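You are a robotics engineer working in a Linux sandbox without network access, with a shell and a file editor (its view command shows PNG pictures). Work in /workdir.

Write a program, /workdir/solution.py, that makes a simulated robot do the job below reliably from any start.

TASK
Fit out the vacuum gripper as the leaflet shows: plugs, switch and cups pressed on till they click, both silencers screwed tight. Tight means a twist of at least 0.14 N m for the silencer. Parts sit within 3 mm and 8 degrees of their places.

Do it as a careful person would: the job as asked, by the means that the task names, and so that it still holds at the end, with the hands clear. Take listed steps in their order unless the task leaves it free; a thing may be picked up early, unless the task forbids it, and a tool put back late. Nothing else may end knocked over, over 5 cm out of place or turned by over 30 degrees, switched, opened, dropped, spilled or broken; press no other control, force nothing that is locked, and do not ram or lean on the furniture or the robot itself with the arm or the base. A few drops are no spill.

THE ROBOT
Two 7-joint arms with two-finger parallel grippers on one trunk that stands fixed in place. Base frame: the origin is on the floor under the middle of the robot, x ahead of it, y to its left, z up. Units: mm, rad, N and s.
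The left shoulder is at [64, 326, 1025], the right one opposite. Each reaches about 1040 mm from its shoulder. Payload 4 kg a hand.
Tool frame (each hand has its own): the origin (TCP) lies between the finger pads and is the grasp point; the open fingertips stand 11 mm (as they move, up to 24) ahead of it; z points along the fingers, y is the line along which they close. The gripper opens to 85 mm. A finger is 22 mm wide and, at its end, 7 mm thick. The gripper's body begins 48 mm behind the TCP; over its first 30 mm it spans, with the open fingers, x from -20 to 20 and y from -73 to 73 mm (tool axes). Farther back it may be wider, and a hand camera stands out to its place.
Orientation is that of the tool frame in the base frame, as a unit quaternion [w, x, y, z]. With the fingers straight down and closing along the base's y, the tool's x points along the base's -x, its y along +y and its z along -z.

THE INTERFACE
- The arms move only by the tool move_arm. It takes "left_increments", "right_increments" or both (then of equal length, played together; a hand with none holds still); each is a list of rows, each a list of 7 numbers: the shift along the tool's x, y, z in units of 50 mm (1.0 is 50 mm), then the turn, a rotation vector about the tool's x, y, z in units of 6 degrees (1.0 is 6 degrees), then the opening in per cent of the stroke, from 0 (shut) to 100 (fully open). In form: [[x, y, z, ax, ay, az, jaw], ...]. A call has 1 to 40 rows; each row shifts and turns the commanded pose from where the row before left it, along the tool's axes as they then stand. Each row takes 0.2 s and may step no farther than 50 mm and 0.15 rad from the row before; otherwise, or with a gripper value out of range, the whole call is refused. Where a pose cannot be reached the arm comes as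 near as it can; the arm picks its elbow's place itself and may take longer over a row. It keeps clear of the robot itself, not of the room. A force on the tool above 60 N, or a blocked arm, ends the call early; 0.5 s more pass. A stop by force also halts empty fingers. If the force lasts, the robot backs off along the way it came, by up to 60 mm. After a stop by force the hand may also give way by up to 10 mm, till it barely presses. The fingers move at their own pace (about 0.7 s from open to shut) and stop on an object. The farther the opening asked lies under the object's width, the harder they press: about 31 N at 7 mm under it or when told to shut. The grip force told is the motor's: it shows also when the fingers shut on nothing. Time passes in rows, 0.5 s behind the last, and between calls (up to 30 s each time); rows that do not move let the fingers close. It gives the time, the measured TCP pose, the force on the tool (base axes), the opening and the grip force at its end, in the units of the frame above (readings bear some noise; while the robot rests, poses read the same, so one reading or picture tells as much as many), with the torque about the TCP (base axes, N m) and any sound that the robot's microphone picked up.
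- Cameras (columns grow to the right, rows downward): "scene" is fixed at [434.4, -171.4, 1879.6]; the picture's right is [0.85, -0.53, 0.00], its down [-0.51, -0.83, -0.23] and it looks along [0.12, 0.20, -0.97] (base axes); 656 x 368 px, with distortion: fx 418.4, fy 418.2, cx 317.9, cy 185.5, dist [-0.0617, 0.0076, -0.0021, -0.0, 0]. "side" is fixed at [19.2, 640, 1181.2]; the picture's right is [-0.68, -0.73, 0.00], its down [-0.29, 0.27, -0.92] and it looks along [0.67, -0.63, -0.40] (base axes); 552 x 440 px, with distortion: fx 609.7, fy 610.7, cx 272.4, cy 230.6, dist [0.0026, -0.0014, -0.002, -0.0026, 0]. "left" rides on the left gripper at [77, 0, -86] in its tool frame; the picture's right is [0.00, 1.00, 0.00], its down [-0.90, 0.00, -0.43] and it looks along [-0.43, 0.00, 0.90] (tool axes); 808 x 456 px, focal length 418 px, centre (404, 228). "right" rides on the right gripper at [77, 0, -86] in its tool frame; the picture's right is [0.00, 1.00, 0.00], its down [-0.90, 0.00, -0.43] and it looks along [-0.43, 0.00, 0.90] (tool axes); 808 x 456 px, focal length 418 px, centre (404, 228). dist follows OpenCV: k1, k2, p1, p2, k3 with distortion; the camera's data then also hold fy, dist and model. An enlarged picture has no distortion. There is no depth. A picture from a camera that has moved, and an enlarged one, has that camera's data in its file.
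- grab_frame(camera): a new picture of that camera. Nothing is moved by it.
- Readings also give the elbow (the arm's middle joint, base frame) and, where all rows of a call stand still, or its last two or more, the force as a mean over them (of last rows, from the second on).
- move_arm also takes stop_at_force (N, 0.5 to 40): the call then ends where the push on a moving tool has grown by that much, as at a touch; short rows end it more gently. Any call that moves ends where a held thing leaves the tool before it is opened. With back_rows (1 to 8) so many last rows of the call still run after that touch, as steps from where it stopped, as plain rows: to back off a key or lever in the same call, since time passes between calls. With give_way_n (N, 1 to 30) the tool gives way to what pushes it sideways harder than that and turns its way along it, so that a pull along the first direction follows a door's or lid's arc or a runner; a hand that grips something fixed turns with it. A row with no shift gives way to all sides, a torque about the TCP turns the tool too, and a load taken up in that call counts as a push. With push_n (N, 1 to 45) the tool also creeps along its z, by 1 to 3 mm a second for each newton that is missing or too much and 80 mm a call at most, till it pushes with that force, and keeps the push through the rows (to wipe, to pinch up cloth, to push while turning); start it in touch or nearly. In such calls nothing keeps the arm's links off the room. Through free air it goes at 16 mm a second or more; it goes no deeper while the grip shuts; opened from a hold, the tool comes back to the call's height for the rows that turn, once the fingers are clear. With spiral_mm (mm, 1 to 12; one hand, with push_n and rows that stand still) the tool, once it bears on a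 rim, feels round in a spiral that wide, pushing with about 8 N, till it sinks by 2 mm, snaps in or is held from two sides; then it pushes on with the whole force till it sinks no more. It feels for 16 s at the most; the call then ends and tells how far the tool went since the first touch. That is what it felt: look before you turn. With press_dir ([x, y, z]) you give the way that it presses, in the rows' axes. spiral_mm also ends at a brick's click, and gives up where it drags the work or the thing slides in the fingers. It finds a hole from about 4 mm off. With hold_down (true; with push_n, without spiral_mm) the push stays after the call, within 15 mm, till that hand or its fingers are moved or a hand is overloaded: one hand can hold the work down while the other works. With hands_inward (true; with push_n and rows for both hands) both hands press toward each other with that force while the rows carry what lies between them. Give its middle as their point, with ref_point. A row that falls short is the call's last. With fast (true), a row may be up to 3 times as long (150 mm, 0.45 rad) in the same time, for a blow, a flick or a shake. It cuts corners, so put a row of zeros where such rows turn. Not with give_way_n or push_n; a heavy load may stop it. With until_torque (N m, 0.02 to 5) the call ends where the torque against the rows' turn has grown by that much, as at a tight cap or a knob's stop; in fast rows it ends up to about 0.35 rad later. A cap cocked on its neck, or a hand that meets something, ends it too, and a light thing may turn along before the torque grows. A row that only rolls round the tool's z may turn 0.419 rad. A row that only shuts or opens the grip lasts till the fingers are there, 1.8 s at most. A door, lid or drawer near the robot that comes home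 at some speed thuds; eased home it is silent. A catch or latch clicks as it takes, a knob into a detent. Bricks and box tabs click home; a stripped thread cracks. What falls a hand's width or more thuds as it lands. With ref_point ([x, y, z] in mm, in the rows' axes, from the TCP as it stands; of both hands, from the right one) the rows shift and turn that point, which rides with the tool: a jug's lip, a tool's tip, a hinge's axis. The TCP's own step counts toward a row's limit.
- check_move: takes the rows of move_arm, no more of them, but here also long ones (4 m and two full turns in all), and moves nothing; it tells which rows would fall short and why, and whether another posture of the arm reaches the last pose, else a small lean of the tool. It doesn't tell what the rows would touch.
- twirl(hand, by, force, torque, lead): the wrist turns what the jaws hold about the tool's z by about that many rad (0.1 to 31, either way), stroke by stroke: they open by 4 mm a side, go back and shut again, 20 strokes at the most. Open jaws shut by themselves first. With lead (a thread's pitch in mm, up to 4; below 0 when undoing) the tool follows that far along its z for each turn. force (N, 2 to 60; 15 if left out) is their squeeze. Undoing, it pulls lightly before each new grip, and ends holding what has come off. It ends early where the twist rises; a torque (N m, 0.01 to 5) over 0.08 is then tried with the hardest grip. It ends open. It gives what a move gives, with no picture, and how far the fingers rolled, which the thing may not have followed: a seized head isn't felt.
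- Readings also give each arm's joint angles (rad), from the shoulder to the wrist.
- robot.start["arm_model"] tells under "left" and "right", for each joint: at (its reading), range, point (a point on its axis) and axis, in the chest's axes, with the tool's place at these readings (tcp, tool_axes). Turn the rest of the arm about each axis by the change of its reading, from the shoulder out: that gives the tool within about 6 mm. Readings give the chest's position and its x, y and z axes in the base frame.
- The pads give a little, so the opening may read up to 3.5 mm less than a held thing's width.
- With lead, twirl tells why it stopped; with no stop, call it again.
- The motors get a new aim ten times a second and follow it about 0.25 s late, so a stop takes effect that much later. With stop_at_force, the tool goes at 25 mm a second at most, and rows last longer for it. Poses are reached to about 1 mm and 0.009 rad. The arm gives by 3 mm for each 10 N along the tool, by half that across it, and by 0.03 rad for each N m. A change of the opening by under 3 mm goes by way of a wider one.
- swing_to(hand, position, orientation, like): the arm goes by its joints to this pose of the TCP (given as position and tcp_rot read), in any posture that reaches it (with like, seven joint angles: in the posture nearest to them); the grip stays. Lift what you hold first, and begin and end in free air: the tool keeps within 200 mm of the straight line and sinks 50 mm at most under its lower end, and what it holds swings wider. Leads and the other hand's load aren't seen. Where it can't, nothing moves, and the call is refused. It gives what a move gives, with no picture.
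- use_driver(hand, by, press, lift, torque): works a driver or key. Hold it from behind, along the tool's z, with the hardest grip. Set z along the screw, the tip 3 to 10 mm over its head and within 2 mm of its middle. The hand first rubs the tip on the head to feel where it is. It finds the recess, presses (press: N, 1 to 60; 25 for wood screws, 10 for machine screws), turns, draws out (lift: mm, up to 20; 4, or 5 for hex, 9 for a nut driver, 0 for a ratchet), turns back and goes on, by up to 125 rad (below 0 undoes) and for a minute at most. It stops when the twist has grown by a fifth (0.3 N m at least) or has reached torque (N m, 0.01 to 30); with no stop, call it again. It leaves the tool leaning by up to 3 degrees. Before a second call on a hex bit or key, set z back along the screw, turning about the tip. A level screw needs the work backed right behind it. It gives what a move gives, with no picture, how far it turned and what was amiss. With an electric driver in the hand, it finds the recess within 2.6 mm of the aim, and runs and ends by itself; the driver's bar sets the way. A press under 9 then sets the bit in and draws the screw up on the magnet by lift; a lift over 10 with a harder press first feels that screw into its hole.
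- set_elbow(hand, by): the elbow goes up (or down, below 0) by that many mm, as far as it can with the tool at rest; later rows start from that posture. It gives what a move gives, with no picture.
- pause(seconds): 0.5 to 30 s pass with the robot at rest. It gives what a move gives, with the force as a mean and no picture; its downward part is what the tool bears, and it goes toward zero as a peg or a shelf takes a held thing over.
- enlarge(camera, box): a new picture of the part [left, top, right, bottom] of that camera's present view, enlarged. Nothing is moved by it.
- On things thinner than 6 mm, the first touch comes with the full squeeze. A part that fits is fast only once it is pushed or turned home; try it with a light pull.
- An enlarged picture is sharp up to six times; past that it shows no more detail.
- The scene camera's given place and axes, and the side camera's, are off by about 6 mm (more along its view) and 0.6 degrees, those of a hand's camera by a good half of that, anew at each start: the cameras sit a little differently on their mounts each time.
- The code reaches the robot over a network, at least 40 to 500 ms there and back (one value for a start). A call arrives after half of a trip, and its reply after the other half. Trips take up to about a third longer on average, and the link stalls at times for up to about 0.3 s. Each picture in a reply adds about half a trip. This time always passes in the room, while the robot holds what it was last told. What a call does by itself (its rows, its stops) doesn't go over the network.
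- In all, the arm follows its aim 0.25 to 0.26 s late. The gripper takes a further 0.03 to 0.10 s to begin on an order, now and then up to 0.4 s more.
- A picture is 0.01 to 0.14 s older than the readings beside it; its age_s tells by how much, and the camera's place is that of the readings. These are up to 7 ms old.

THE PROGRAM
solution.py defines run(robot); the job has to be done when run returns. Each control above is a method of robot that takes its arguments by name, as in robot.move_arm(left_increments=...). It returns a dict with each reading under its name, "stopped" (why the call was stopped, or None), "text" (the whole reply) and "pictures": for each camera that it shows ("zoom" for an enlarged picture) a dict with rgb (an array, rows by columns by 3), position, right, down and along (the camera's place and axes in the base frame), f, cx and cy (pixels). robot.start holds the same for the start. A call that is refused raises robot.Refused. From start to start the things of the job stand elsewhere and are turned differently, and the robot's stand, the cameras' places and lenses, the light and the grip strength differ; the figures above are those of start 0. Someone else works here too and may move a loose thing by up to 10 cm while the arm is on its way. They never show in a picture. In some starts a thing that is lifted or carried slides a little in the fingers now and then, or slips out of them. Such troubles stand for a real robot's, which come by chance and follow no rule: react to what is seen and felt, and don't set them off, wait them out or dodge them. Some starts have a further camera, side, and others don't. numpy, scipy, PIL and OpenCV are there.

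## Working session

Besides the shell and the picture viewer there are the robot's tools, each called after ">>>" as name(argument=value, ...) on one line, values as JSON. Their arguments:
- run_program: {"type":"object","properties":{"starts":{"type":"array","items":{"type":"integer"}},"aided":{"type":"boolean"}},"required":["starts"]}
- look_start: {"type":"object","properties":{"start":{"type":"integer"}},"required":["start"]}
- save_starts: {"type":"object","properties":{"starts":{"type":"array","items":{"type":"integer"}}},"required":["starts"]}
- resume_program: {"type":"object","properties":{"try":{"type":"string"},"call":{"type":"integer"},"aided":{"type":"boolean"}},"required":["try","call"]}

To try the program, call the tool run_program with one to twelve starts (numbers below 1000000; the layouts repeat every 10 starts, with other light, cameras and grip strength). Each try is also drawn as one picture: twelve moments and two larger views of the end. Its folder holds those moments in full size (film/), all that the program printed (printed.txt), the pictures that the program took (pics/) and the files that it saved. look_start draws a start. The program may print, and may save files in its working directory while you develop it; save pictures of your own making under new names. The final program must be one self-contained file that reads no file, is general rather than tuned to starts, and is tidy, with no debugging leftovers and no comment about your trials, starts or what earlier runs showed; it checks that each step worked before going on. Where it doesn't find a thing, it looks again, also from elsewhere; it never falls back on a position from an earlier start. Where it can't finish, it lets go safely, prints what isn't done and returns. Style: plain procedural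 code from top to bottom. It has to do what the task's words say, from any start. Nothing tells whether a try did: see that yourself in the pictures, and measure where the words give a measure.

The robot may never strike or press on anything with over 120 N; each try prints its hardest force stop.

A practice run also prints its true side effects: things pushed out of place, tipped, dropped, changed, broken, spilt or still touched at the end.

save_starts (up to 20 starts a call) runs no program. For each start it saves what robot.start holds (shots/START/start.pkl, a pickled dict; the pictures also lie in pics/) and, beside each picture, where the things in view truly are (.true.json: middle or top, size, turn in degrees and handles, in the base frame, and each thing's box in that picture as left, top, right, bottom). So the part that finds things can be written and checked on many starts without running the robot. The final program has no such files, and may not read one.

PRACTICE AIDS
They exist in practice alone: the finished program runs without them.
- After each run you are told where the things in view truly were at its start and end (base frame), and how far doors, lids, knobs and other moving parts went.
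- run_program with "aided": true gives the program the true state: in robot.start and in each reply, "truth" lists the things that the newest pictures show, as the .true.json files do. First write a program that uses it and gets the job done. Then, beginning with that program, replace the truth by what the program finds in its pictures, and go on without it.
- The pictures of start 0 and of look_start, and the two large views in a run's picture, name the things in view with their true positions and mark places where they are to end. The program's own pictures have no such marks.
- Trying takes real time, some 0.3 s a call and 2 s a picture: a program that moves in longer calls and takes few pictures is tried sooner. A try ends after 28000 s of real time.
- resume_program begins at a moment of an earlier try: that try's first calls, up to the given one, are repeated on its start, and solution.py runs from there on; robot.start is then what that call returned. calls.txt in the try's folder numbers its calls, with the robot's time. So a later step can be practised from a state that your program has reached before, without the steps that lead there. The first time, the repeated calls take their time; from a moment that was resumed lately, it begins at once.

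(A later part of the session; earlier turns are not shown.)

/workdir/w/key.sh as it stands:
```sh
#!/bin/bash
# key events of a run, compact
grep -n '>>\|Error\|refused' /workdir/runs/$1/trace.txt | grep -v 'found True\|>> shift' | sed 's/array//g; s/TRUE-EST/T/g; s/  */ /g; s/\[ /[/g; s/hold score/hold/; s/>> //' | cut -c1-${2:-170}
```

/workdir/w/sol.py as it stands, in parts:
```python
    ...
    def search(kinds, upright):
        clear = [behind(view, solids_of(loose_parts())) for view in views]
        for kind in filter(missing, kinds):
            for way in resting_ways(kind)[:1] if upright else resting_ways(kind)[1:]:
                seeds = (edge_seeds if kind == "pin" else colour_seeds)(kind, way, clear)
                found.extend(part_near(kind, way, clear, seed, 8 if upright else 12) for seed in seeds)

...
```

```bash
cd /workdir; for r in 012_start7 012_start2 013_start2 019_start100 019_start101 019_start103 019_start108 019_start109 019_start110; do echo == $r; [ -f runs/$r/trace.txt ] && bash w/key.sh $r 200 | grep 'hold' | grep -v height_known | awk '{print}' | python3 -c "
import sys,re
for l in sys.stdin:
    m=re.search(r'before T \[([^\]]*)\] tilt (\d+)',l)
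    if m:
        t=[float(x) for x in m.group(1).split()]
        if abs(t[2])>1.5 or int(m.group(2))>1 or abs(t[0])>2 or abs(t[1])>2: print(l.strip())
"; done; bash w/key.sh 019_start101 170 | sed -n 14,70p
```

```text
== 012_start7
== 012_start2
== 013_start2
== 019_start100
439:hold 0.14 before T [-0.4 -0. -0.1] tilt 2 d [0. 0. 0.] turn [0. 0. 0.] T [-0.4 -0. -0.1] tilt 2
796:hold 0.61 before T [-0.4 -0.7 1.3] tilt 4 d [-0.2 0. -0. ] turn [0. 0. 0.] T [-0.3 -0.5 1.3] tilt 4
1017:hold 0.51 before T [0.2 -0. 2.4] tilt 4 d [-0.1 0. -0. ] turn [0. 0. 0.] T [0.2 0. 2.4] tilt 4
== 019_start101
174:hold 0.34 before T [-0.9 0.2 5.5] tilt 16 d [-18. 0.2 16.1] turn [0. -42. 0.] T [-4.4 5.8 21.6] tilt 16
179:hold 0.51 before T [1.4 -8.9 20.9] tilt 26 d [-3.6 -0.2 10.9] turn [0. 1.6 0. ] T [1.7 -9.6 32.3] tilt 26
212:hold 0.40 before T [-0.9 1.1 -11.3] tilt 2 d [8.7 0.1 -2. ] turn [0. 18.3 0. ] T [-0.3 -0.2 -12.1] tilt 2
== 019_start103
185:hold 0.45 before T [-0.7 0.9 -3.6] tilt 1 d [-0.6 -0.3 4. ] turn [0. 0.1 0. ] T [-0.4 1. 0.5] tilt 1
237:hold 0.48 before T [0.3 -0.1 24.6] tilt 2 d [-11.8 -0.2 15.3] turn [0. -2.1 0. ] T [0.3 1.1 43.8] tilt 2
242:hold 0.50 before T [0.6 -1. 43.9] tilt 4 d [0.1 -0. 0.1] turn [0. 0. 0.] T [0.6 -1.1 43.9] tilt 4
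360:hold 0.62 before T [0.2 0.3 -1.9] tilt 3 d [-3.5 -0.1 0.7] turn [0. -5.6 0. ] T [0. 1.3 0. ] tilt 3
365:hold 0.60 before T [-0.4 1.4 0.1] tilt 2 d [-0.3 -0.2 -0.1] turn [0. -0. 0.] T [-0.3 1.8 0.1] tilt 2
419:hold 0.77 before T [0.2 -0.1 -3. ] tilt 1 d [-0.2 -0.5 1.3] turn [0. 0.5 0. ] T [0.8 -0.1 -1.7] tilt 1
564:hold 0.60 before T [2.3 -0.5 -0. ] tilt 0 d [0.4 0.1 -0.4] turn [0. 0. 0.] T [1.8 -0.2 -0. ] tilt 0
903:hold 0.59 before T [-0.5 0.7 -0.5] tilt 5 d [0.1 -0. -0. ] turn [0. -0. 0.] T [-0.5 0.6 -0.5] tilt 5
960:hold 0.67 before T [-0.2 1. 0.5] tilt 4 d [-0.1 0. 0. ] turn [0. 0. 0.] T [-0.3 1.1 0.5] tilt 4
== 019_start108
254:hold 0.65 before T [-0. 0.5 0. ] tilt 5 d [0.5 0.1 0. ] turn [0. -0. 0.] T [0. -0. 0.] tilt 5
314:hold 0.63 before T [0.4 1. 0.4] tilt 4 d [0.3 0. 0. ] turn [0. -0. 0.] T [0.4 0.7 0.4] tilt 4
653:hold 0.65 before T [-0.1 -1.2 -0.4] tilt 5 d [0.1 0.1 -0. ] turn [0. 0. 0.] T [-0.2 -1.3 -0.4] tilt 5
744:hold 0.60 before T [0.6 -1. -0.4] tilt 4 d [0.7 0.1 -0.1] turn [0. -0. 0.] T [0.7 -1.7 -0.4] tilt 4
868:hold 0.49 before T [0.5 -1.4 -0.4] tilt 5 d [-1.8 0.1 -0.9] turn [0. -7.9 0. ] T [0.4 -1.7 -1.3] tilt 5
873:hold 0.52 before T [0.1 -2. -1.6] tilt 3 d [-0.1 0.1 -0. ] turn [0. -0. 0.] T [0. -1.9 -1.6] tilt 3
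== 019_start109
168:hold 0.76 before T [-0.1 0.5 0.4] tilt 3 d [-1.3 -0.6 -0.2] turn [0. -1.9 0. ] T [0.5 0.5 -0.7] tilt 3
473:hold 0.59 before T [0.6 -0.2 -0. ] tilt 2 d [-2.4 -0.2 -4. ] turn [0. -5. 0.] T [0.4 1.2 -2.8] tilt 2
478:hold 0.60 before T [-0.6 1.7 -2.8] tilt 5 d [0.3 -0. 0.2] turn [0. -0. 0.] T [-0.4 1.4 -2.8] tilt 5
825:hold 0.60 before T [0. 0.4 0.1] tilt 6 d [-0.2 -0.4 0. ] turn [0. -0. 0.] T [0.3 0.8 0.1] tilt 6
== 019_start110
110:hold 0.78 before T [-1.8 -0.8 -1.7] tilt 0 d [2. -0.6 1. ] turn [0. 2.2 0. ] T [-1.8 -0.1 0.3] tilt 0
153:hold 0.86 before T [-0.6 1.3 -0.1] tilt 88 d [-0.9 -0.6 1.5] turn [0. -2.8 0. ] T [-0.1 1.8 0.9] tilt 88
180:hold 0.90 before T [-0. 0.9 8.1] tilt 1 d [-0.1 0.1 -0.1] turn [0. -0. 0.] T [0.1 1.1 8.1] tilt 1
206:hold 0.75 before T [-1.8 1.8 9.6] tilt 13 d [-0.3 -0.1 -0.3] turn [0. 0. 0.] T [-2. 2.1 9.6] tilt 13
269:hold 0.52 before T [1.4 0.7 9.9] tilt 6 d [0.2 0.3 0.2] turn [0. -0. 0.] T [1. 0.7 9.9] tilt 6
152:rise 2.0 score 0.75 
154:PLAN call 148 pin [-104. 0. 0.] ('pin', ([-14., -168., -50.]), 'right', (0, 0), ([0. , 0. , 44.5]), 'c1.1', 'seat')
169:hold 0.44 before T [0.2 0.6 -0.1] tilt 0 d [8.1 0.2 3.9] turn [0. 16.5 0. ] T [0.8 -0.8 4.8] tilt 0
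174:hold 0.34 before T [-0.9 0.2 5.5] tilt 16 d [-18. 0.2 16.1] turn [0. -42. 0.] T [-4.4 5.8 21.6] tilt 16
179:hold 0.51 before T [1.4 -8.9 20.9] tilt 26 d [-3.6 -0.2 10.9] turn [0. 1.6 0. ] T [1.7 -9.6 32.3] tilt 26
182:FORGET pin
196:things 6 views; missing {} lea[-55 179]:0.99 lef[-235 -39]:0.90 rig[234 -40]:0.78 cup[-296 -160]:0.88 cup[54 -148]:0.87 cup[132 -132]:0.75 car[-255 81]:0.75 car[-57 1
197:PLAN call 194 pin [-104. 0. 0.] ('pin', ([-219., -184., -50.]), 'right', (0, 0), ([0. , 0. , 44.5]), 'c1.1', 'seat')
212:hold 0.40 before T [-0.9 1.1 -11.3] tilt 2 d [8.7 0.1 -2. ] turn [0. 18.3 0. ] T [-0.3 -0.2 -12.1] tilt 2
215:TRAVEL FAILED
216:FORGET pin
230:things 6 views; missing {} lea[-55 179]:0.99 lef[-235 -39]:0.90 rig[234 -40]:0.78 cup[53 -148]:0.88 cup[-296 -160]:0.87 car[-255 81]:0.77 cup[132 -132]:0.74 car[-58 1
245:things 13 views; missing {} lea[-55 179]:0.99 lef[-235 -39]:0.90 rig[234 -40]:0.78 cup[53 -148]:0.89 cup[-296 -160]:0.89 cup[132 -132]:0.82 car[-57 115]:0.81 car[-255
246:PLAN call 251 pin [-104. 0. 0.] ('pin', ([-50., 69., -0.]), 'right', (0, 0), ([-8. , 0. , 44.5]), 'c1.8', 'seat')
250:found False pin [-49.5 68.8 -0. ] score 0.19 sight 1.00 T [-59. -67.9 -0.8] tilt 90
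251:PICK FAILED
264:things 7 views; missing {} lea[-55 179]:0.99 lef[-235 -39]:0.90 rig[234 -40]:0.78 cup[-296 -160]:0.88 cup[53 -149]:0.84 cup[132 -132]:0.83 car[-255 81]:0.79 car[-57 1
279:things 14 views; missing {} lea[-55 179]:0.99 lef[-235 -39]:0.90 rig[234 -40]:0.78 cup[132 -132]:0.87 cup[-296 -160]:0.87 cup[54 -148]:0.85 car[-57 115]:0.84 car[-255
280:PLAN call 294 pin [-104. 0. 0.] ('pin', ([235., 100., -45.]), 'right', (0, 52), ([-14.9, 0. , 38.4]), 'c7.3', 'STAGE [340. 100. -50.]')
295:hold 0.50 before T [-0.1 0. 1.3] tilt 1 d [0.3 -0.1 0.4] turn [0. 0. 0.] T [-0.3 -0.5 1.3] tilt 1
300:PLAN call 313 pin [-104. 0. 0.] ('pin', ([340., 100., -50.]), 'right', (0, 0), ([0. , 0. , 44.5]), 'c1.0', 'seat')
314:hold 0.38 before T [0.3 -0.6 0.5] tilt 0 d [-0.6 0.7 -0. ] turn [0. 0. 0.] T [-0.6 -0.4 0.5] tilt 0
322:home False depth 16 off [-0.2 0.5 27.6] []
329:hold 0.32 {'height_known': True} before T [-1.4 -0.1 12.1] tilt 0 d [-8.3 0.1 0. ] turn [0. -0. 0.] T [-5.7 7.1 12.1] tilt 0
350:home True depth 16 off [2.1 -1.1 4.5] []
357:rise None score 0.18 T [-2.4 5.9 16.2] tilt 0
371:things 6 views; missing {} lea[-55 179]:0.99 lef[-235 -39]:0.90 rig[234 -40]:0.78 cup[-296 -160]:0.85 cup[53 -148]:0.85 cup[132 -132]:0.84 car[-255 81]:0.78 car[-57 1
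386:things 13 views; missing {} lea[-55 179]:0.99 lef[-235 -39]:0.90 rig[234 -40]:0.78 cup[-296 -160]:0.87 cup[132 -132]:0.86 cup[53 -148]:0.86 car[-255 81]:0.79 car[-57 
387:PLAN call 405 pin [-104. 0. 0.] ('pin', ([-100., 68., -0.]), 'right', (0, 0), ([-4. , 0. , 44.5]), 'c1.6', 'seat')
403:TRAVEL FAILED
406:TRAVEL FAILED
409:TRAVEL FAILED
412:TRAVEL FAILED
415:TRAVEL FAILED
421:FORGET pin
434:things 6 views; missing {} lea[-55 179]:0.99 lef[-235 -39]:0.90 rig[234 -40]:0.78 cup[-296 -160]:0.85 cup[53 -148]:0.83 cup[132 -132]:0.80 car[-57 115]:0.78 car[-255 
449:things 13 views; missing {} lea[-55 179]:0.99 lef[-235 -39]:0.90 rig[234 -40]:0.78 cup[132 -132]:0.87 cup[53 -148]:0.87 cup[-296 -160]:0.87 car[-57 115]:0.83 car[-256
450:PLAN call 472 pin [-104. 0. 0.] None
```

```bash
cd /workdir; bash w/key.sh 019_start108 150; sed -n 170,232p runs/019_start108/trace.txt | cut -c1-210
```

```text
33:things 10 views; missing {} lea[-35 154]:0.95 lef[-232 -34]:0.83 rig[149 -31]:0.70 cup[141 -136]:0.92 cup[265 -88]:0.89 cup[-31 -179]:0.87 cup[-385
34:PLAN call 35 plug [50. -50. 2.] ('plug', ([189., -73., -44.]), 'right', (0, 0), ([0. , 0. , 41.4]), 'c1.3', 'seat')
51:hold 0.60 before T [-0. -1.4 0.3] tilt 0 d [-0. -0.2 -0. ] turn [0. 0. 0.] T [0.2 -1.3 0.3] tilt 0
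59:home True depth 12 off [-0.1 0. 0.1] ['snap']
66:rise 0.0 score 0.86 T [0.1 -1. -0.1] tilt 0
68:PLAN call 65 plug [-45. -2. 2.] ('plug', ([271., 85., -50.]), 'right', (0, 0), ([0. , 0. , 41.4]), 'c1.3', 'seat')
85:hold 0.59 before T [0. -0.2 -0. ] tilt 1 d [-0.1 0.2 0. ] turn [0. 0. 0.] T [-0.2 -0.2 -0. ] tilt 1
100:home True depth 12 off [0.6 -0.5 -0. ] ['snap']
107:rise 0.5 score 0.87 T [0.4 -0.9 -0.1] tilt 0
109:PLAN call 102 switch [-12. -46. 0.] ('switch', ([231., -28., -36.]), 'right', (3, -45), ([15.1, 0. , 32.5]), 'c7.1', 'STAGE [320. 0. -50.]')
125:hold 0.70 before d [1. 0.3 -1. ] turn [-0. 0. -0.] 
130:PLAN call 122 switch [-12. -46. 0.] ('switch', ([320., -0., -50.]), 'right', (2, 0), ([0. , 0. , 38.9]), 'c0.4', 'seat')
145:hold 0.59 before d [0.6 0.1 -1.2] turn [0. 1.4 0. ] 
151:home True depth 12 off [-0.8 -0.8 2.4] ['snap']
158:rise 1.5 score 0.74 
160:PLAN call 148 pin [-104. 0. 0.] ('pin', ([60., -105., -50.]), 'right', (0, 0), ([0. , 0. , 44.5]), 'c1.0', 'seat')
175:hold 0.50 before T [0.7 -1. 0. ] tilt 0 d [-0.8 -0.1 0. ] turn [0. 0. 0.] T [0.6 -0.2 -0. ] tilt 0
188:home True depth 16 off [-0. -0.2 -0.1] []
196:rise -0.5 score 0.57 T [-0. -1.6 -0.1] tilt 0
198:PLAN call 182 pin [104. 0. 0.] ('pin', ([-367., -106., -50.]), 'right', (0, 0), ([0. , 0. , 44.5]), 'c1.4', 'seat')
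213:hold 0.43 before T [0.2 -0.1 -0.5] tilt 0 d [0.2 -0.2 0. ] turn [0. 0. 0.] T [0.4 -0.3 -0.5] tilt 0
225:home True depth 16 off [0.5 0. 0.1] []
233:rise -0.5 score 0.51 T [-0.1 -1.4 -0.1] tilt 0
235:PLAN call 215 cartridge [-45. 48. 0.] ('cartridge', ([-84., -141., -50.]), 'right', (0, 0), ([0. , 0. , 55.5]), 'c1.0', 'seat')
249:hold 0.65 before T [0.3 -1.5 -0.4] tilt 1 d [-3.2 -0.1 -0.1] turn [0. -4.6 0. ] T [0. -0.4 -0.5] tilt 1
254:hold 0.65 before T [-0. 0.5 0. ] tilt 5 d [0.5 0.1 0. ] turn [0. -0. 0.] T [0. -0. 0.] tilt 5
283:home True depth 26 off [0.4 -0.8 0.3] []
292:rise -1.0 score 0.74 T [-0.4 -0.7 -0.1] tilt 0
294:PLAN call 270 cartridge [15. 48. 0.] ('cartridge', ([-231., -78., -44.]), 'right', (0, 0), ([0. , 0. , 55.5]), 'c1.0', 'seat')
309:hold 0.64 before T [-0. -0.3 -0. ] tilt 1 d [-3. -0.1 0.6] turn [0. -4.5 0. ] T [0.1 0.7 0.7] tilt 1
314:hold 0.63 before T [0.4 1. 0.4] tilt 4 d [0.3 0. 0. ] turn [0. -0. 0.] T [0.4 0.7 0.4] tilt 4
344:home True depth 26 off [0.5 -1.6 -1. ] []
353:rise 0.0 score 0.75 T [-0.3 0. -0.1] tilt 0
355:PLAN call 327 silencer [-45. 48. 18.5] ('silencer', ([-179., -193., -50.]), 'right', (0, 0), ([0. , 0. , 43.8]), 'c0.1', 'seat')
362:found False silencer [-179. -193.2 -50. ] score 0.01 sight 1.00 T [-9.1 48.1 -0.1] tilt 0
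364:PICK FAILED
377:things 7 views; missing {} lea[-35 154]:0.95 lef[-232 -34]:0.83 rig[149 -31]:0.70 cup[-31 -179]:0.87 cup[-385 0]:0.84 cup[265 -88]:0.80 cup[141 -1
378:PLAN call 353 silencer [-45. 48. 18.5] ('silencer', ([-188., -144., -50.]), 'right', (0, 0), ([0. , 0. , 43.8]), 'c0.0', 'seat')
394:hold 0.73 before T [0.7 -0.5 -0.2] tilt 0 d [0.1 0.1 0. ] turn [0. 0. 0.] T [0.7 -0.6 -0.2] tilt 0
403:home True depth 7.5 off [0.1 0.4 0.5] []
409:rise 0.5 score 0.77 T [-0.4 -0.7 0.4] tilt 0
411:STROKES call 382 ('right', (0, 0), ([0. , 0. , 43.8]), (3.665191429188092))
473:rise -4.5 score 0.78 T [-0.4 -0.7 -4.6] tilt 0
475:SCREWED True [-45. 48. 14.]
476:PLAN call 429 silencer [15. 48. 18.5] ('silencer', ([412., -32., -50.]), 'right', (0, 0), ([0. , 0. , 43.8]), 'c0.1', 'seat')
490:hold 0.68 before T [-0.2 -1. 0.1] tilt 0 d [-0.2 -0.3 0. ] turn [0. 0. 0.] T [0.1 -0.8 0.1] tilt 0
499:home True depth 7.5 off [0. -0.4 0.5] []
506:rise 0.0 score 0.83 T [-0.3 -1.4 0.4] tilt 0
508:STROKES call 457 ('right', (0, 0), ([0. , 0. , 43.8]), (3.665191429188092))
570:rise -4.5 score 0.80 T [-0.3 -1.4 -4.6] tilt 0
572:SCREWED True [15. 48. 14.]
573:PLAN call 504 sleeve [-100. 52. 0.] ('sleeve', ([-183., 55., -50.]), 'right', (0, 0), ([0. , 0. , 30.3]), 'c0.3', 'seat')
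590:hold 0.63 before T [1.3 -0.4 -0.2] tilt 0 d [0.8 0.3 -1.5] turn [0. 3.6 0. ] T [1. -0.6 -1.7] tilt 0
623:home True depth 42 off [-0.9 1.7 1.7] []
631:rise -0.5 score 0.69 T [0.2 -1.2 -0.1] tilt 0
633:PLAN call 560 sleeve [100. 52. 0.] ('sleeve', ([151., 80., -50.]), 'right', (0, 0), ([0. , 0. , 30.3]), 'c0.3', 'seat')
648:hold 0.64 before T [-0. -1.4 0.3] tilt 0 d [1.1 -0.3 -0.8] turn [0. 4.7 0. ] T [0.3 -1.3 -0.4] tilt 0
653:hold 0.65 before T [-0.1 -1.2 -0.4] tilt 5 d [0.1 0.1 -0. ] turn [0. 0. 0.] T [-0.2 -1.3 -0.4] tilt 5
674:home False depth 42 off [-0.3 1.8 23.7] []
679:hold 0.61 {'height_known': True} before T [0.4 -1.3 -0.8] tilt 4 d [-0. 0. 0.] turn [0. 0. 0.] T [0.3 -1.3 -0.8] tilt 4
714:home True depth 42 off [-0.1 1.4 0.7] []
721:rise -1.5 score 0.72 T [-0.4 -1.1 -0.1] tilt 0
723:PLAN call 644 sleeve [-100. -52. 0.] ('sleeve', ([-327., -196., -50.]), 'right', (0, 0), ([0. , 0. , 30.3]), 'c0.1', 'seat')
739:hold 0.63 before T [-0.3 -1.2 -0.5] tilt 0 d [1.2 -0.1 -0.6] turn [0. 4.5 0. ] T [-0.2 -1.1 -1. ] tilt 0
744:hold 0.60 before T [0.6 -1. -0.4] tilt 4 d [0.7 0.1 -0.1] turn [0. -0. 0.] T [0.7 -1.7 -0.4] tilt 4
762:home False depth 42 off [-0.4 1.2 25.4] []
767:hold 0.35 {'height_known': True} before T [0.7 -1.5 -1. ] tilt 4 d [1.9 -0.2 -0.2] turn [0. -0. 0.] T [1.4 -3.2 -1. ] tilt 4
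794:home False depth 42 off [-1.1 2.6 21.8] []
798:hold 0.62 {'height_known': True} before T [0.8 -3.3 -1. ] tilt 4 d [-2. 0.2 0.2] turn [0. 0. 0.] T [0.1 -1.5 -1. ] tilt 4
835:home True depth 42 off [-0. 0.8 0.7] []
843:rise 0.0 score 0.80 T [-0.5 -1.2 -0.1] tilt 0
845:PLAN call 758 sleeve [100. -52. 0.] ('sleeve', ([235., -214., -50.]), 'right', (0, 0), ([0. , 0. , 30.3]), 'c0.1', 'seat')
863:hold 0.61 before T [-0.1 -1.3 0.2] tilt 0 d [1.1 -0.3 -0.7] turn [0. 4.8 0. ] T [0.2 -1.2 -0.4] tilt 0
868:hold 0.49 before T [0.5 -1.4 -0.4] tilt 5 d [-1.8 0.1 -0.9] turn [0. -7.9 0. ] T [0.4 -1.7 -1.3] tilt 5
873:hold 0.52 before T [0.1 -2. -1.6] tilt 3 d [-0.1 0.1 -0. ] turn [0. -0. 0.] T [0. -1.9 -1.6] tilt 3
898:home True depth 42 off [0.1 0.6 1.8] []
905:rise 0.0 score 0.75 T [0.4 -1. -0.1] tilt 0
907:PLAN call 816 cup [-100. 52. 30.] ('cup', ([-31., -179., -50.]), 'right', (0, 0), ([0., 0., 40.]), 'c0.0', 'seat')
923:hold 0.81 before T [-0.1 -1.3 -0.3] tilt 0 d [0.2 -0.1 0. ] turn [0. 0. 0.] T [0. -1.4 -0.3] tilt 0
933:home True depth 12 off [0.8 1.3 0.1] ['snap']
939:rise -1.5 score 0.86 T [0.2 -1.2 -0.1] tilt 0
941:PLAN call 846 cup [100. 52. 30.] ('cup', ([141., -137., -50.]), 'right', (0, 0), ([0., 0., 40.]), 'c0.0', 'seat')
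955:hold 0.80 before T [0.8 -0.6 -0.3] tilt 1 d [-0.1 0. 0. ] turn [0. -0. 0.] T [0.7 -0.5 -0.3] tilt 1
961:home True depth 12 off [-0.4 1.4 0.3] ['snap']
967:rise -2.0 score 0.67 T [-0.4 -1.1 -0.1] tilt 0
969:PLAN call 870 cup [-100. -52. 30.] ('cup', ([-385., 0., -50.]), 'right', (0, -10), ([5.6, 0. , 42.5]), 'c1.1', 'seat')
986:hold 0.83 before T [0.4 -1.2 -0.1] tilt 0 d [0.5 0.1 -0.1] turn [0. -0. 0.] T [0.4 -1.6 -0.1] tilt 0
995:home True depth 12 off [-0.1 0.1 0.4] ['snap']
1000:rise 0.0 score 0.88 T [-0.5 -1.2 -0.1] tilt 0
1002:PLAN call 899 cup [100. -52. 30.] ('cup', ([265., -88., -50.]), 'right', (0, 0), ([0., 0., 40.]), 'c0.0', 'seat')
1017:hold 0.80 before T [-0.2 -0.6 0.1] tilt 0 d [0.1 -0.1 -0. ] turn [0. -0. 0.] T [-0.1 -0.6 0.1] tilt 0
1032:home True depth 12 off [0.1 -0.4 -0.2] ['snap']
1041:rise 0.5 score 0.86 T [-0.4 -0.3 -0.1] tilt 0
  #158 t474.1 mo r [  60.4 -103.8   -6.9] y90 l-0 op 12.2 g44  F [0.8 0.4 0.2] T [ 0.02 -0.02  0.04]  
  #159 t477.6 mo r [  59.  -104.3  128.6] y90 l-0 op 12.2 g44  F [ 0.4  0.7 -0.1] T [ 0.   -0.01  0.02]  
  #160 t480.5 sw r [-104.7    0.8  127.6] y105 l-0 op 12.2 g44  dq [-0.01 -0.   -0.01  0.    0.   -0.   -0.  ]  
  #161 t484.3 mo r [-104.9    0.4   70.9] y105 l-0 op 12.2 g44  F [-0.3 -1.  -1.2] T [ 0.02 -0.01 -0.01] {'stop_at_force': 5} 
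  view 28 call 163
>> hold score 0.50  before TRUE-EST [ 0.7 -1.   0. ] tilt 0 d [-0.8 -0.1  0. ] turn [0. 0. 0.] TRUE-EST [ 0.6 -0.2 -0. ] tilt 0
>> shift [-0.27 -0.2 ] met 0.76
  #164 t490.0 mo r [-105.1    1.2   62. ] y105 l-0 op 12.2 g44  F [-0.1  0.6  1.2] T [ 0.03  0.01 -0.03] {'stop_at_force': 5} 
  #165 t491.7 mo r [-104.1    1.8   62. ] y105 l-0 op 12.2 g44  F [-0.1  0.2 -0.7] T [ 0.   -0.01 -0.05]  
  #166 t495.2 mo r [-105.5    2.    62.1] y105 l-1 op 12.2 g44  F [ 0.8 -0.1 -1.8] T [-0.    0.01 -0.03]  
  #167 t496.9 mo r [-104.8    2.2   61.6] y105 l-0 op 12.2 g44  F [ 0.6 -0.4 -0.5] T [ 0.02  0.04 -0.02]  
  #168 t498.8 mo r [-104.6    1.7   62.7] y105 l-0 op 12.2 g44  F [ 0.8 -0.3 -0.4] T [ 0.01 -0.01 -0.02]  
  #169 t502.9 mo r [-104.7    1.6   43.1] y105 l-0 op 12.2 g44  F [-0.3  0.3 -0.2] T [-0.01  0.01  0.03] {'stop_at_force': 4} 
  #170 t504.7 mo r [-104.6    1.1   43.1] y105 l-0 op 12.2 g44  F [-1.1  0.4  1.3] T [-0.    0.06 -0.01]  
  #171 t506.4 mo r [-104.7    1.2   43. ] y105 l-0 op 12.2 g44  F [-0.3 -0.   4.5] T [-0.01  0.02 -0.02]  
  #172 t508.2 mo r [-104.6    1.3   43. ] y105 l-0 op 12.2 g44  F [-0.8 -0.6  6.3] T [-0.04  0.06  0.  ]  
  #173 t509.9 mo r [-104.7    1.3   43. ] y105 l-0 op 12.2 g44  F [-0.1 -0.4  7.7] T [-0.06  0.03  0.01]  
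  #174 t511.7 mo r [-104.7    1.5   43. ] y105 l-0 op 12.2 g43  F [-0.1 -2.3 10. ] T [-0.09  0.02 -0.01]  
>> home True depth 16 off [-0.  -0.2 -0.1] []
  #175 t513.4 mo r [-104.7    1.6   43. ] y105 l-0 op 12.2 g44  F [-0.4 -0.3  5.8] T [-0.04  0.06  0.  ]  
  #176 t515.2 mo r [-104.6    1.1   43. ] y105 l-0 op 12.2 g44  F [-1.8  2.1  1.7] T [ 0.06  0.01 -0.02]  
  #177 t516.9 mo r [-104.7    1.2   43.1] y105 l-0 op 12.2 g44  F [0.3 1.7 0.5] T [ 0.01  0.01 -0.02]  
  #178 t518.6 mo r [-104.7    1.1   43. ] y105 l-0 op 24.4 g0  F [ 0.3  0.1 -0.1] T [-0.03  0.03 -0.02]  
  #179 t521.0 mo r [-104.9    1.4   73. ] y105 l-0 op 24.4 g0  F [-0.1  0.2 -0.4] T [-0.01  0.01  0.  ]  
  view 29 call 181
>> shift [-0.34 -0.21] met 0.80
>> rise -0.5 score 0.57 TRUE-EST [-0.  -1.6 -0.1] tilt 0
  #182 t526.5 mo r [-105.3    1.7  127.9] y105 l-0 op 24.4 g0  F [ 0.6 -0.1 -1.5] T [-0.01 -0.04 -0.02]  
>> PLAN call 182 pin [104.   0.   0.] ('pin', array([-367., -106.,  -50.]), 'right', (0, 0), array([ 0. ,  0. , 44.5]), 'c1.4', 'seat')
  #183 t530.2 mo r [-105.3    1.5  127.5] y105 l-0 op 24.4 g0  F [-0.5  0.2  0.2] T [ 0.01 -0.02  0.  ]  
  #184 t535.5 sw r [-366.7 -105.8  129.3] y60 l0 op 24.4 g0  dq [ 0.01  0.    0.03 -0.   -0.02  0.    0.02]  
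  view 30 call 186
>> found True pin [-367.5 -106.   -50. ] score 0.66 sight 1.00 TRUE-EST [-0.2 -1.1 -0.1] tilt 0
  #187 t545.2 mo r [-367.9 -106.5   23.8] y60 l0 op 24.4 g0  F [ 0.1 -0.2  0.8] T [0.04 0.02 0.02] {'stop_at_force': 8} 
  view 31 call 189
>> found True pin [-367.6 -106.1  -50. ] score 0.67 sight 1.00 TRUE-EST [-0.1 -1.  -0.1] tilt 0
  #190 t550.3 mo r [-367.9 -106.6   27.3] y60 l0 op 24.4 g0  F [ 0.3 -0.4 -1.1] T [-0.01 -0.03  0.01]  
  #191 t553.5 mo r [-367.2 -105.3   -3.1] y60 l0 op 24.4 g0  F [ 0.1 -0.1  0.6] T [-0.01  0.02  0.02] {'stop_at_force': 8} 
  #192 t555.5 mo r [-367.2 -105.3   -2.9] y60 l0 op 11.8 g44  F [-0.4  0.8  0.4] T [ 0.01  0.01 -0.04]  
  #193 t559.1 mo r [-366.5 -106.6  131.6] y60 l0 op 11.8 g43  F [ 0.  -1.1 -0.9] T [-0.02  0.01  0.  ]  
  #194 t564.9 sw r [104.3   1.2 132.1] y90 l-0 op 11.8 g44  dq [-0.    0.   -0.   -0.01  0.01  0.01 -0.01]  
  #195 t568.6 mo r [103.    1.4  75.2] y90 l0 op 11.8 g44  F [-0.6 -0.6 -1. ] T [0.   0.   0.01] {'stop_at_force': 5} 
  view 32 call 197
>> hold score 0.43  before TRUE-EST [ 0.2 -0.1 -0.5] tilt 0 d [ 0.2 -0.2  0. ] turn [0. 0. 0.] TRUE-EST [ 0.4 -0.3 -0.5] tilt 0
>> shift [-0.57  0.01] met 0.76
  #198 t574.3 mo r [103.9   1.5  66.3] y90 l0 op 11.8 g44  F [0.7 0.1 0.2] T [0.01 0.   0.  ] {'stop_at_force': 5} 
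  #199 t576.0 mo r [103.2   0.3  65.2] y90 l0 op 11.8 g44  F [-0.7  0.3 -0.6] T [ 0.04  0.04 -0.03]  
  #200 t577.8 mo r [104.1   1.1  66.4] y90 l-0 op 11.8 g44  F [ 1.2  0.6 -0.3] T [-0.05  0.01  0.02]  
  #201 t579.5 mo r [102.6   0.5  66.3] y90 l-0 op 11.8 g44  F [-0.6  0.1 -0.2] T [ 0.03  0.   -0.02]  
  #202 t581.2 mo r [103.9   0.8  66.3] y90 l0 op 11.8 g44  F [-0.4 -0.6  0.1] T [0.01 0.02 0.  ]  
  #203 t585.3 mo r [104.1   0.3  47.7] y90 l0 op 11.8 g44  F [ 0.4 -0.3  0. ] T [ 0.01 -0.01  0.01] {'stop_at_force': 4} 
  #204 t587.0 mo r [104.1   0.6  47.3] y90 l0 op 11.8 g44  F [-0.7 -0.1  2.8] T [-0.01 -0.01  0.02]  
  #205 t588.7 mo r [104.2   0.6  47.3] y90 l0 op 11.8 g43  F [0.  0.  4.6] T [-0.02  0.02 -0.02]  
  #206 t590.8 mo r [104.2   0.8  47.2] y90 l0 op 11.8 g44  F [-0.6 -2.1  7.6] T [-0.06  0.02 -0.01]  
  #207 t592.5 mo r [104.1   0.8  47.2] y90 l0 op 11.8 g44  F [-0.1 -2.9  9.6] T [-0.13  0.02  0.01]  
>> home True depth 16 off [0.5 0.  0.1] []
  #208 t594.3 mo r [104.2   0.9  47.2] y90 l0 op 11.8 g44  F [-1.3 -1.4  4.3] T [-0.01  0.04  0.03]  
  #209 t596.0 mo r [104.2   0.5  47.3] y90 l0 op 11.8 g44  F [-0.7  0.7  3.9] T [ 0.04  0.04 -0.01]  
  #210 t597.7 mo r [104.1   0.3  47.6] y90 l0 op 11.8 g44  F [-0.3  0.3 -0.4] T [0.02 0.02 0.01]  
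  #211 t599.5 mo r [104.1   0.3  47.6] y90 l0 op 24.4 g0  F [-0.   0.4  0.4] T [ 0.01 -0.01  0.01]  
  #212 t601.8 mo r [103.1  -0.2  78.1] y90 l0 op 24.4 g0  F [ 0.2  0.1 -1. ] T [ 0.04 -0.01 -0.03]  
  view 33 call 214
>> shift [-0.44 -0.1 ] met 0.75
```

```bash
cd /workdir; bash w/key.sh 019_start110 170; sed -n 250,350p runs/019_start110/trace.txt | cut -c1-200
```

```text
50:things 14 views; missing {} lea[-79 212]:0.96 lef[-234 -39]:0.86 rig[243 -39]:0.71 cup[-343 -187]:0.86 cup[227 -166]:0.84 cup[-237 -140]:0.83 car[-109 -139]:0.81 cup[3
51:PLAN call 51 plug [50. -50. 2.] ('plug', ([206., 207., -50.]), 'right', (0, 30), ([-14.5, 0. , 40.6]), 'c4.6', 'seat')
58:found False plug [206.5 206.6 -50. ] score 0.00 sight 1.00 T [61.5 -101.4 -7.3] tilt 90
60:PICK FAILED
75:things 7 views; missing {'plug': 1} lea[-79 212]:0.96 lef[-234 -39]:0.86 rig[243 -39]:0.71 cup[-237 -140]:0.89 cup[381 -23]:0.84 car[-109 -139]:0.74 car[-303 -132]:0.7
92:things 14 views; missing {} lea[-79 212]:0.96 lef[-234 -39]:0.86 rig[243 -39]:0.71 cup[-237 -140]:0.90 cup[227 -166]:0.90 cup[381 -23]:0.88 plu[454 -152]:0.81 car[-303
93:PLAN call 102 plug [50. -50. 2.] ('plug', ([454., -152., -50.]), 'right', (0, -38), ([8.9, 0. , 39. ]), 'c7.7', 'seat')
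110:hold 0.78 before T [-1.8 -0.8 -1.7] tilt 0 d [2. -0.6 1. ] turn [0. 2.2 0. ] T [-1.8 -0.1 0.3] tilt 0
127:home True depth 12 off [1.3 0.7 0.1] ['snap']
135:rise 0.5 score 0.86 T [-0.2 1.4 -0.3] tilt 0
137:PLAN call 142 plug [-45. -2. 2.] ('plug', ([262., 118., -42.]), 'right', (0, -70), ([15.7, 0. , 29.6]), 'c5.0', 'STAGE [13. -147. -42.]')
153:hold 0.86 before T [-0.6 1.3 -0.1] tilt 88 d [-0.9 -0.6 1.5] turn [0. -2.8 0. ] T [-0.1 1.8 0.9] tilt 88
158:PLAN call 162 plug [-45. -2. 2.] ('plug', ([13., -147., -42.]), 'left', (0, 38), ([-8.9, 0. , 39. ]), 'c8.9', 'seat')
175:hold 0.84 before T [0.6 -0.3 0.7] tilt 1 d [-4.5 0.6 5.8] turn [0. 0. 0.] T [0.3 0.3 8.1] tilt 1
180:hold 0.90 before T [-0. 0.9 8.1] tilt 1 d [-0.1 0.1 -0.1] turn [0. -0. 0.] T [0.1 1.1 8.1] tilt 1
185:PLAN call 188 plug [-45. -2. 2.] ('plug', ([-120., 140., -50.]), 'left', (0, 30), ([-14.5, 0. , 40.6]), 'c3.9', 'seat')
201:hold 0.74 before T [1.5 1.2 -0.6] tilt 1 d [-10. 0.2 4.8] turn [0. -12.5 0. ] T [2.9 3.9 8.9] tilt 1
206:hold 0.75 before T [-1.8 1.8 9.6] tilt 13 d [-0.3 -0.1 -0.3] turn [0. 0. 0.] T [-2. 2.1 9.6] tilt 13
220:home False depth 12 off [1. -0.5 -8.1] []
224:hold 0.86 {'height_known': True} before T [-1.3 1.6 9.8] tilt 7 d [0.2 -0.4 0.2] turn [0. -0. 0.] T [-0.8 1.8 9.8] tilt 7
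240:home False depth 12 off [0.9 -0.3 -8.2] []
244:hold 0.88 {'height_known': True} before T [-0.9 1. 9.9] tilt 6 d [0.3 -0.3 0.2] turn [0. 0. 0.] T [-0.4 0.9 9.9] tilt 6
260:home False depth 12 off [0.1 0.1 -9. ] []
263:hold 0.89 {'height_known': True} before T [-0.7 0.7 9.5] tilt 6 d [-0.4 -0.2 -0.3] turn [0. 0. 0.] T [-0.9 1.2 9.5] tilt 6
265: !! swing_to refused it found no way there; nothing moved
269:hold 0.52 before T [1.4 0.7 9.9] tilt 6 d [0.2 0.3 0.2] turn [0. -0. 0.] T [1. 0.7 9.9] tilt 6
274:PLAN call 269 plug [-45. -2. 2.] ('plug', ([21., -161., -50.]), 'left', (0, 10), ([-3.6, 0. , 43.1]), 'c2.1', 'seat')
288:hold 0.65 before T [0.3 1.3 -0.4] tilt 1 d [-0.1 0.5 -0. ] turn [0. -0. 0.] T [-0. 1.6 -0.4] tilt 1
293:home True depth 12 off [-0.5 0.1 -0.1] ['snap']
299:rise 1.0 score 0.91 T [-0.4 1.4 -0.3] tilt 0
301:PLAN call 292 switch [-12. -46. 0.] ('switch', ([308., 9., -36.]), 'right', (1, -90), ([23. , 0. , 13.4]), 'c1.9', 'STAGE [11. -144. -36.]')
317:hold 0.52 before d [-0.1 -0.3 -3.1] turn [0. 3.7 0. ] 
322:PLAN call 312 switch [-12. -46. 0.] ('switch', ([11., -143., -36.]), 'right', (1, -38), ([12.6, 0. , 34.6]), 'c4.9', 'STAGE [120. -160. -50.]')
339:hold 0.66 before d [5.7 -0.1 -0.1] turn [-0. 11.2 0. ] 
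341: !! swing_to refused it found no way there; nothing moved
346:FORGET switch
361:things 6 views; missing {} lea[-79 212]:0.96 lef[-234 -39]:0.86 rig[243 -39]:0.71 cup[227 -166]:0.91 cup[-237 -140]:0.90 cup[381 -23]:0.86 cup[-343 -187]:0.78 car[-30
378:things 13 views; missing {} lea[-79 212]:0.96 lef[-234 -39]:0.86 rig[243 -39]:0.71 cup[-237 -140]:0.92 cup[227 -166]:0.91 cup[381 -23]:0.90 cup[-343 -187]:0.85 car[-3
379:PLAN call 377 switch [-12. -46. 0.] None
  #248 t700.8 mo l [-34.7 -10.9  67.6] y135 l42 op 16.1 g32  F [ 0.1 -0.4  0. ] T [0.01 0.03 0.  ]  
  #249 t704.4 mo l [-34.  -11.4  52.8] y135 l42 op 16.1 g33  F [ 0.6 -0.5 -0.4] T [0.01 0.03 0.01] {'stop_at_force': 4} 
  #250 t706.1 mo l [-34.2 -11.4  52.3] y135 l42 op 16.1 g33  F [ 1.1 -0.3  0.4] T [ 0.02 -0.01 -0.01]  
  #251 t707.8 mo l [-34.1 -11.4  50.5] y135 l42 op 16.1 g33  F [-0.1  0.1  0.2] T [-0.    0.01  0.02]  
  #252 t709.5 mo l [-34.1 -11.7  49.6] y135 l42 op 16.1 g33  F [ 0.4 -0.8 -0.2] T [0.02 0.01 0.01]  
  #253 t711.3 mo l [-34.2 -11.3  47.8] y135 l42 op 16.1 g33  F [ 0.5 -1.4  0.1] T [-0.01 -0.01  0.03]  
  #254 t713.0 mo l [-34.2 -11.4  46.7] y135 l42 op 16.1 g33  F [-0.5  0.2  0.1] T [0. 0. 0.]  
  #255 t714.8 mo l [-34.2 -11.4  45.8] y135 l42 op 16.1 g33  F [ 0.1 -0.7  0.4] T [ 0.03  0.01 -0.03]  
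  #256 t716.7 mo l [-34.4 -11.4  44.8] y135 l42 op 16.1 g32  F [-1.2 -0.3  1.1] T [-0.    0.04 -0.02]  
  #257 t718.4 mo l [-34.5 -11.2  43.6] y135 l42 op 16.1 g33  F [-1.  -0.6  2.2] T [-0.    0.05  0.  ]  
>> home False depth 12 off [ 0.1  0.1 -9. ] []
  #258 t723.4 mo l [-35.  -10.3  77.8] y135 l42 op 16.1 g33  F [-0.6  0.1 -0.4] T [ 0.04 -0.03  0.03] {'stop_at_force': 10} 
  view 47 call 260
>> hold score 0.89 {'height_known': True} before TRUE-EST [-0.7  0.7  9.5] tilt 6 d [-0.4 -0.2 -0.3] turn [0. 0. 0.] TRUE-EST [-0.9  1.2  9.5] tilt 6
  #261 t728.9 mo l [-35.1 -13.3 135.7] y135 l42 op 16.1 g32  F [ 1.1  0.  -0.2] T [-0.    0.05  0.  ]  
  !! swing_to refused it found no way there; nothing moved
  #262 t737.0 mo l [  14.8 -170.5  134.8] y59 l42 op 16.1 g33  F [ 0.2 -0.5  0.6] T [-0.01  0.03  0.01]  
  #263 t743.1 mo l [  14.  -170.8   20. ] y59 l42 op 16.1 g33  F [ 0.3  0.2 -0.6] T [ 0.02 -0.02 -0.01] {'stop_at_force': 5} 
  view 48 call 265
>> hold score 0.52  before TRUE-EST [1.4 0.7 9.9] tilt 6 d [0.2 0.3 0.2] turn [ 0. -0.  0.] TRUE-EST [1.  0.7 9.9] tilt 6
  #266 t748.9 mo l [  14.3 -172.     4. ] y59 l42 op 16.1 g33  F [-0.2 -0.5 -0.1] T [-0.01 -0.01  0.01] {'stop_at_force': 4} 
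  #267 t753.7 mo l [  14.6 -172.5   -8.4] y59 l42 op 16.1 g33  F [-0.   0.9  0.1] T [ 0.03 -0.04 -0.01] {'stop_at_force': 2.5} 
  #268 t755.7 mo l [  14.6 -172.5   -8.2] y59 l42 op 27.6 g0  F [-0.   0.1  0.1] T [0.02 0.   0.05]  
  #269 t759.3 mo l [  15.2 -171.   135.8] y59 l42 op 27.6 g0  F [-0.3 -0.5  0.2] T [ 0.02 -0.01 -0.01]  
>> PLAN call 269 plug [-45.  -2.   2.] ('plug', array([  21., -161.,  -50.]), 'left', (0, 10), array([-3.6,  0. , 43.1]), 'c2.1', 'seat')
  #270 t764.1 mo l [  15.1 -171.1  135.4] y59 l42 op 27.6 g0  F [-0.   0.6 -1.1] T [ 0.02 -0.01  0.01]  
  #271 t768.6 sw l [  18.8 -164.8  128.4] y59 l10 op 27.6 g0  dq [-0.01  0.   -0.03 -0.    0.03  0.   -0.02]  
  view 49 call 273
>> found True plug [  23.6 -160.7  -50. ] score 0.86 sight 1.00 TRUE-EST [-0.8  1.2 -0.3] tilt 0
  #274 t778.9 mo l [  21.1 -164.7   11.1] y59 l10 op 27.6 g0  F [-0.4 -0.4  0.8] T [0.01 0.01 0.03] {'stop_at_force': 8} 
  view 50 call 276
>> found True plug [  23.1 -160.7  -50. ] score 0.81 sight 1.00 TRUE-EST [-0.4  1.1 -0.3] tilt 0
  #277 t784.7 mo l [  21.6 -164.6   -6.9] y59 l10 op 27.6 g0  F [-0.1  0.8 -0.6] T [0.01 0.01 0.03] {'stop_at_force': 8} 
  #278 t786.5 mo l [  21.6 -164.7   -7.1] y59 l10 op 16.1 g33  F [-0.5  0.6  0.7] T [0.01 0.03 0.  ]  
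  #279 t789.8 mo l [  22.2 -164.2  128.8] y59 l10 op 16.1 g33  F [ 0.  -0.3 -0.8] T [-0.02 -0.02 -0.03]  
  #280 t793.0 sw l [-47.3  -5.1 127.3] y60 l10 op 16.1 g33  dq [-0.01  0.01 -0.04 -0.01  0.04  0.01 -0.01]  
  #281 t797.0 mo l [-46.5  -6.6  69. ] y60 l10 op 16.1 g32  F [0.1 0.2 0.5] T [ 0.03 -0.04 -0.01] {'stop_at_force': 5} 
  view 51 call 283
>> hold score 0.65  before TRUE-EST [ 0.3  1.3 -0.4] tilt 1 d [-0.1  0.5 -0. ] turn [ 0. -0.  0.] TRUE-EST [-0.   1.6 -0.4] tilt 1
>> shift [0.18 0.02] met 0.70
  #284 t802.8 mo l [-47.4  -5.1  60.4] y60 l10 op 16.1 g33  F [ 0.3 -0.4 -0.2] T [-0.    0.01 -0.03] {'stop_at_force': 5} 
  #285 t806.3 mo l [-47.9  -5.4  45.6] y60 l10 op 16.1 g33  F [1.1 2.6 1.5] T [ 0.11 -0.02  0.02] {'stop_at_force': 4} 
  #286 t808.1 mo l [-47.8  -5.2  44.8] y60 l10 op 16.1 g33  F [-0.   1.3  2.6] T [0.06 0.03 0.04]  {'heard': 'snap'}
>> home True depth 12 off [-0.5  0.1 -0.1] ['snap']
  #287 t809.8 mo l [-47.9  -5.2  44.7] y60 l10 op 15.6 g32  F [0.7 1.5 0.5] T [ 0.08  0.11 -0.03]  
  #288 t811.6 mo l [-47.9  -5.2  44.6] y60 l10 op 27.6 g0  F [ 0.6 -0.8  0. ] T [-0.03 -0.01 -0.03]  
  #289 t813.9 mo l [-47.4  -4.7  74.4] y60 l10 op 27.6 g0  F [-0.7  0.9  0.3] T [-0.    0.05  0.02]  
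  view 52 call 291
>> shift [ 0.   -0.14] met 0.74
>> rise 1.0 score 0.91 TRUE-EST [-0.4  1.4 -0.3] tilt 0
  #292 t819.5 mo l [-46.6  -6.4 128.1] y60 l10 op 27.6 g0  F [-0.3 -0.   0.4] T [ 0.01 -0.01  0.02]  
>> PLAN call 292 switch [-12. -46.   0.] ('switch', array([308.,   9., -36.]), 'right', (1, -90), array([23. ,  0. , 13.4]), 'c1.9', 'STAGE [  11. -144.  -36.]')
  #293 t823.6 mo r [ 468.9 -298.8  344.7] y64 l6 op 54.3 g0  F [-0.3 -0.1 -0.8] T [0.   0.04 0.04]  
  #294 t827.4 sw l [-539.3 -299.6  344.4] y116 l6 op 27.6 g0  dq [ 0.02  0.    0.02 -0.   -0.01  0.    0.  ]  
  #295 t836.7 sw r [319.2  28.6 112. ] y-119 l-0 op 54.3 g0  dq [-0.01 -0.   -0.03  0.01  0.03 -0.   -0.01]  
  view 53 call 297
>> found True switch [308.    8.3 -36. ] score 0.68 sight 1.00 
  #298 t846.0 mo r [320.   28.1   4.1] y-119 l-0 op 54.7 g0  F [ 0.4  0.6 -0.3] T [ 0.02 -0.   -0.01] {'stop_at_force': 8} 
  view 54 call 300
>> found True switch [307.9   8.5 -36. ] score 0.75 sight 1.00 
  #301 t851.2 mo r [319.1  28.4   4.1] y-119 l-0 op 54.7 g0  F [ 0.3 -0.2  0. ] T [-0.   -0.03  0.03]  
  #302 t854.1 mo r [317.8  29.  -22.8] y-119 l-0 op 54.4 g0  F [-0.1  0.1 -0.2] T [0.   0.01 0.01] {'stop_at_force': 8} 
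  #303 t856.4 mo r [317.7  29.1 -22.3] y-119 l-0 op 41.9 g33  F [-0.5  0.   0.3] T [0.01 0.01 0.04]  
  #304 t859.9 mo r [317.7  29.9 111.8] y-119 l-0 op 41.9 g32  F [-0.6  0.2 -0.9] T [ 0.03  0.01 -0.02]  
  #305 t869.2 sw r [  22.2 -164.4  112.7] y119 l0 op 41.9 g33  dq [-0.   -0.   -0.    0.    0.   -0.    0.01]  
  #306 t875.3 mo r [  22.6 -162.7   -2.3] y119 l0 op 41.9 g32  F [-0.2  0.  -0.2] T [-0.04  0.01 -0.03] {'stop_at_force': 5} 
  view 55 call 308
>> hold score 0.52  before  d [-0.1 -0.3 -3.1] turn [0.  3.7 0. ] 
  #309 t881.8 mo r [  22.3 -162.7  -19.9] y119 l-4 op 41.9 g32  F [-0.5 -0.3 -0.2] T [ 0.    0.   -0.02] {'stop_at_force': 4} 
  #310 t884.2 mo r [  22.  -162.7  -21.7] y119 l-4 op 41.9 g32  F [-0.3  0.2  0.8] T [ 0.02 -0.    0.01] {'stop_at_force': 2.5} {'stopped': 'row 6 (right hand): TOUCH'}
  #311 t886.0 mo r [  22.  -162.7  -21.7] y119 l-4 op 54.7 g0  F [ 0.3 -0.5 -1. ] T [-0.01  0.03  0.02]  
  #312 t889.3 mo r [  22.5 -164.   112.4] y119 l-0 op 54.7 g0  F [-0.6  0.9 -0.7] T [ 0.02 -0.01 -0.03]  
>> PLAN call 312 switch [-12. -46.   0.] ('switch', array([  11., -143.,  -36.]), 'right', (1, -38), array([12.6,  0. , 34.6]), 'c4.9', 'STAGE [ 120. -160.  -50.]')
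  #313 t893.1 mo r [  22.5 -164.1  112.1] y119 l-0 op 54.7 g0  F [-0.  -0.1  0.5] T [-0.05  0.01 -0.02]  
  #314 t899.7 sw r [  28.2 -174.2  110.3] y119 l52 op 54.7 g0  dq [ 0.   -0.    0.01 -0.    0.01  0.01 -0.01]  
  view 56 call 316
>> found True switch [  11.8 -145.5  -36. ] score 0.64 sight 1.00 
  #317 t908.9 mo r [  28.1 -177.5    5.1] y119 l52 op 54.7 g0  F [0.2 0.2 1. ] T [-0.01  0.01 -0.01] {'stop_at_force': 8} 
  view 57 call 319
>> found True switch [  11.8 -145.5  -36. ] score 0.63 sight 1.00 
  #320 t914.0 mo r [  29.4 -175.8    5.4] y119 l52 op 54.7 g0  F [ 0.3  0.2 -0.1] T [ 0.04 -0.02  0.01]  
  #321 t915.7 mo r [  28.6 -175.2    5.8] y119 l52 op 54.7 g0  F [0.3 1.1 0.4] T [ 0.02 -0.01  0.  ]  
  #322 t917.5 mo r [  28.5 -175.7    4.5] y119 l52 op 54.7 g0  F [ 0.3  0.4 -0.2] T [-0.04  0.05 -0.01]  
  #323 t920.6 mo r [  28.5 -175.8  -25.4] y119 l52 op 54.7 g0  F [ 0.3  0.6 -1.3] T [-0.01  0.01  0.  ] {'stop_at_force': 8} 
  #324 t922.8 mo r [  28.5 -175.7  -25.1] y119 l52 op 42.1 g32  F [-0.3  0.1 -0.3] T [-0.02 -0.03 -0.02]  
  #325 t926.1 mo r [  28.9 -175.5  110.4] y119 l52 op 42.1 g33  F [-0.3  0.6 -0.6] T [-0.01  0.    0.04]  
  #326 t935.9 sw r [ 114.8 -169.8  119.2] y-116 l-38 op 42.1 g33  dq [-0.02  0.   -0.02 -0.    0.01  0.01 -0.  ]  
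  #327 t942.0 mo r [ 115.8 -170.2    5.5] y-116 l-38 op 42.1 g32  F [-0.3  0.3 -0.7] T [ 0.01  0.04 -0.01] {'stop_at_force': 5} 
  view 58 call 329
>> hold score 0.66  before  d [ 5.7 -0.1 -0.1] turn [-0.  11.2  0. ] 
  #330 t948.7 mo r [ 115.8 -168.7  118.6] y-116 l-38 op 42.1 g33  F [-0.8 -0.5 -0.8] T [0.01 0.03 0.  ]  
  !! swing_to refused it found no way there; nothing moved
  #331 t956.3 mo r [30.5  9.7 80.6] y112 l0 op 42.1 g33  F [ 0.   0.5 -1.1] T [ 0.04 -0.    0.  ]  
  #332 t958.5 mo r [29.8 12.6 75.3] y112 l0 op 42.1 g33  F [ 1.1  0.4 -0.5] T [-0.03 -0.01  0.01] {'stop_at_force': 4} {'right hand out of reach, approached as far as the arm can': 'row 3 (row 3: join
  #333 t960.3 mo r [29.7 12.6 75.4] y112 l0 op 55.8 g0  F [ 0.3 -0.3  0. ] T [-0.02  0.01  0.  ]  
  #334 t962.6 mo r [29.8 10.9 94.4] y112 l1 op 55.8 g0  F [-0.1 -0.2 -0.7] T [-0.03  0.01 -0.04]  {'right hand out of reach, approached as far as the arm can': 'row 2 (row 2: joint 4 at its end (1 is 
>> FORGET switch
  #335 t967.9 sw r [-264.3 -182.3  226. ] y91 l36 op 55.8 g0  dq [ 0.01 -0.    0.04  0.01 -0.03 -0.01  0.01]  
  view 59 call 337
  #338 t976.8 sw r [ 468.4 -299.5  344.7] y64 l6 op 55.8 g0  dq [ 0.02 -0.    0.03  0.   -0.   -0.    0.01]  
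  #339 t981.0 sw l [-248.2   59.2  236.7] y81 l15 op 27.6 g0  dq [-0.01  0.   -0.01 -0.01  0.01  0.01  0.  ]  
```

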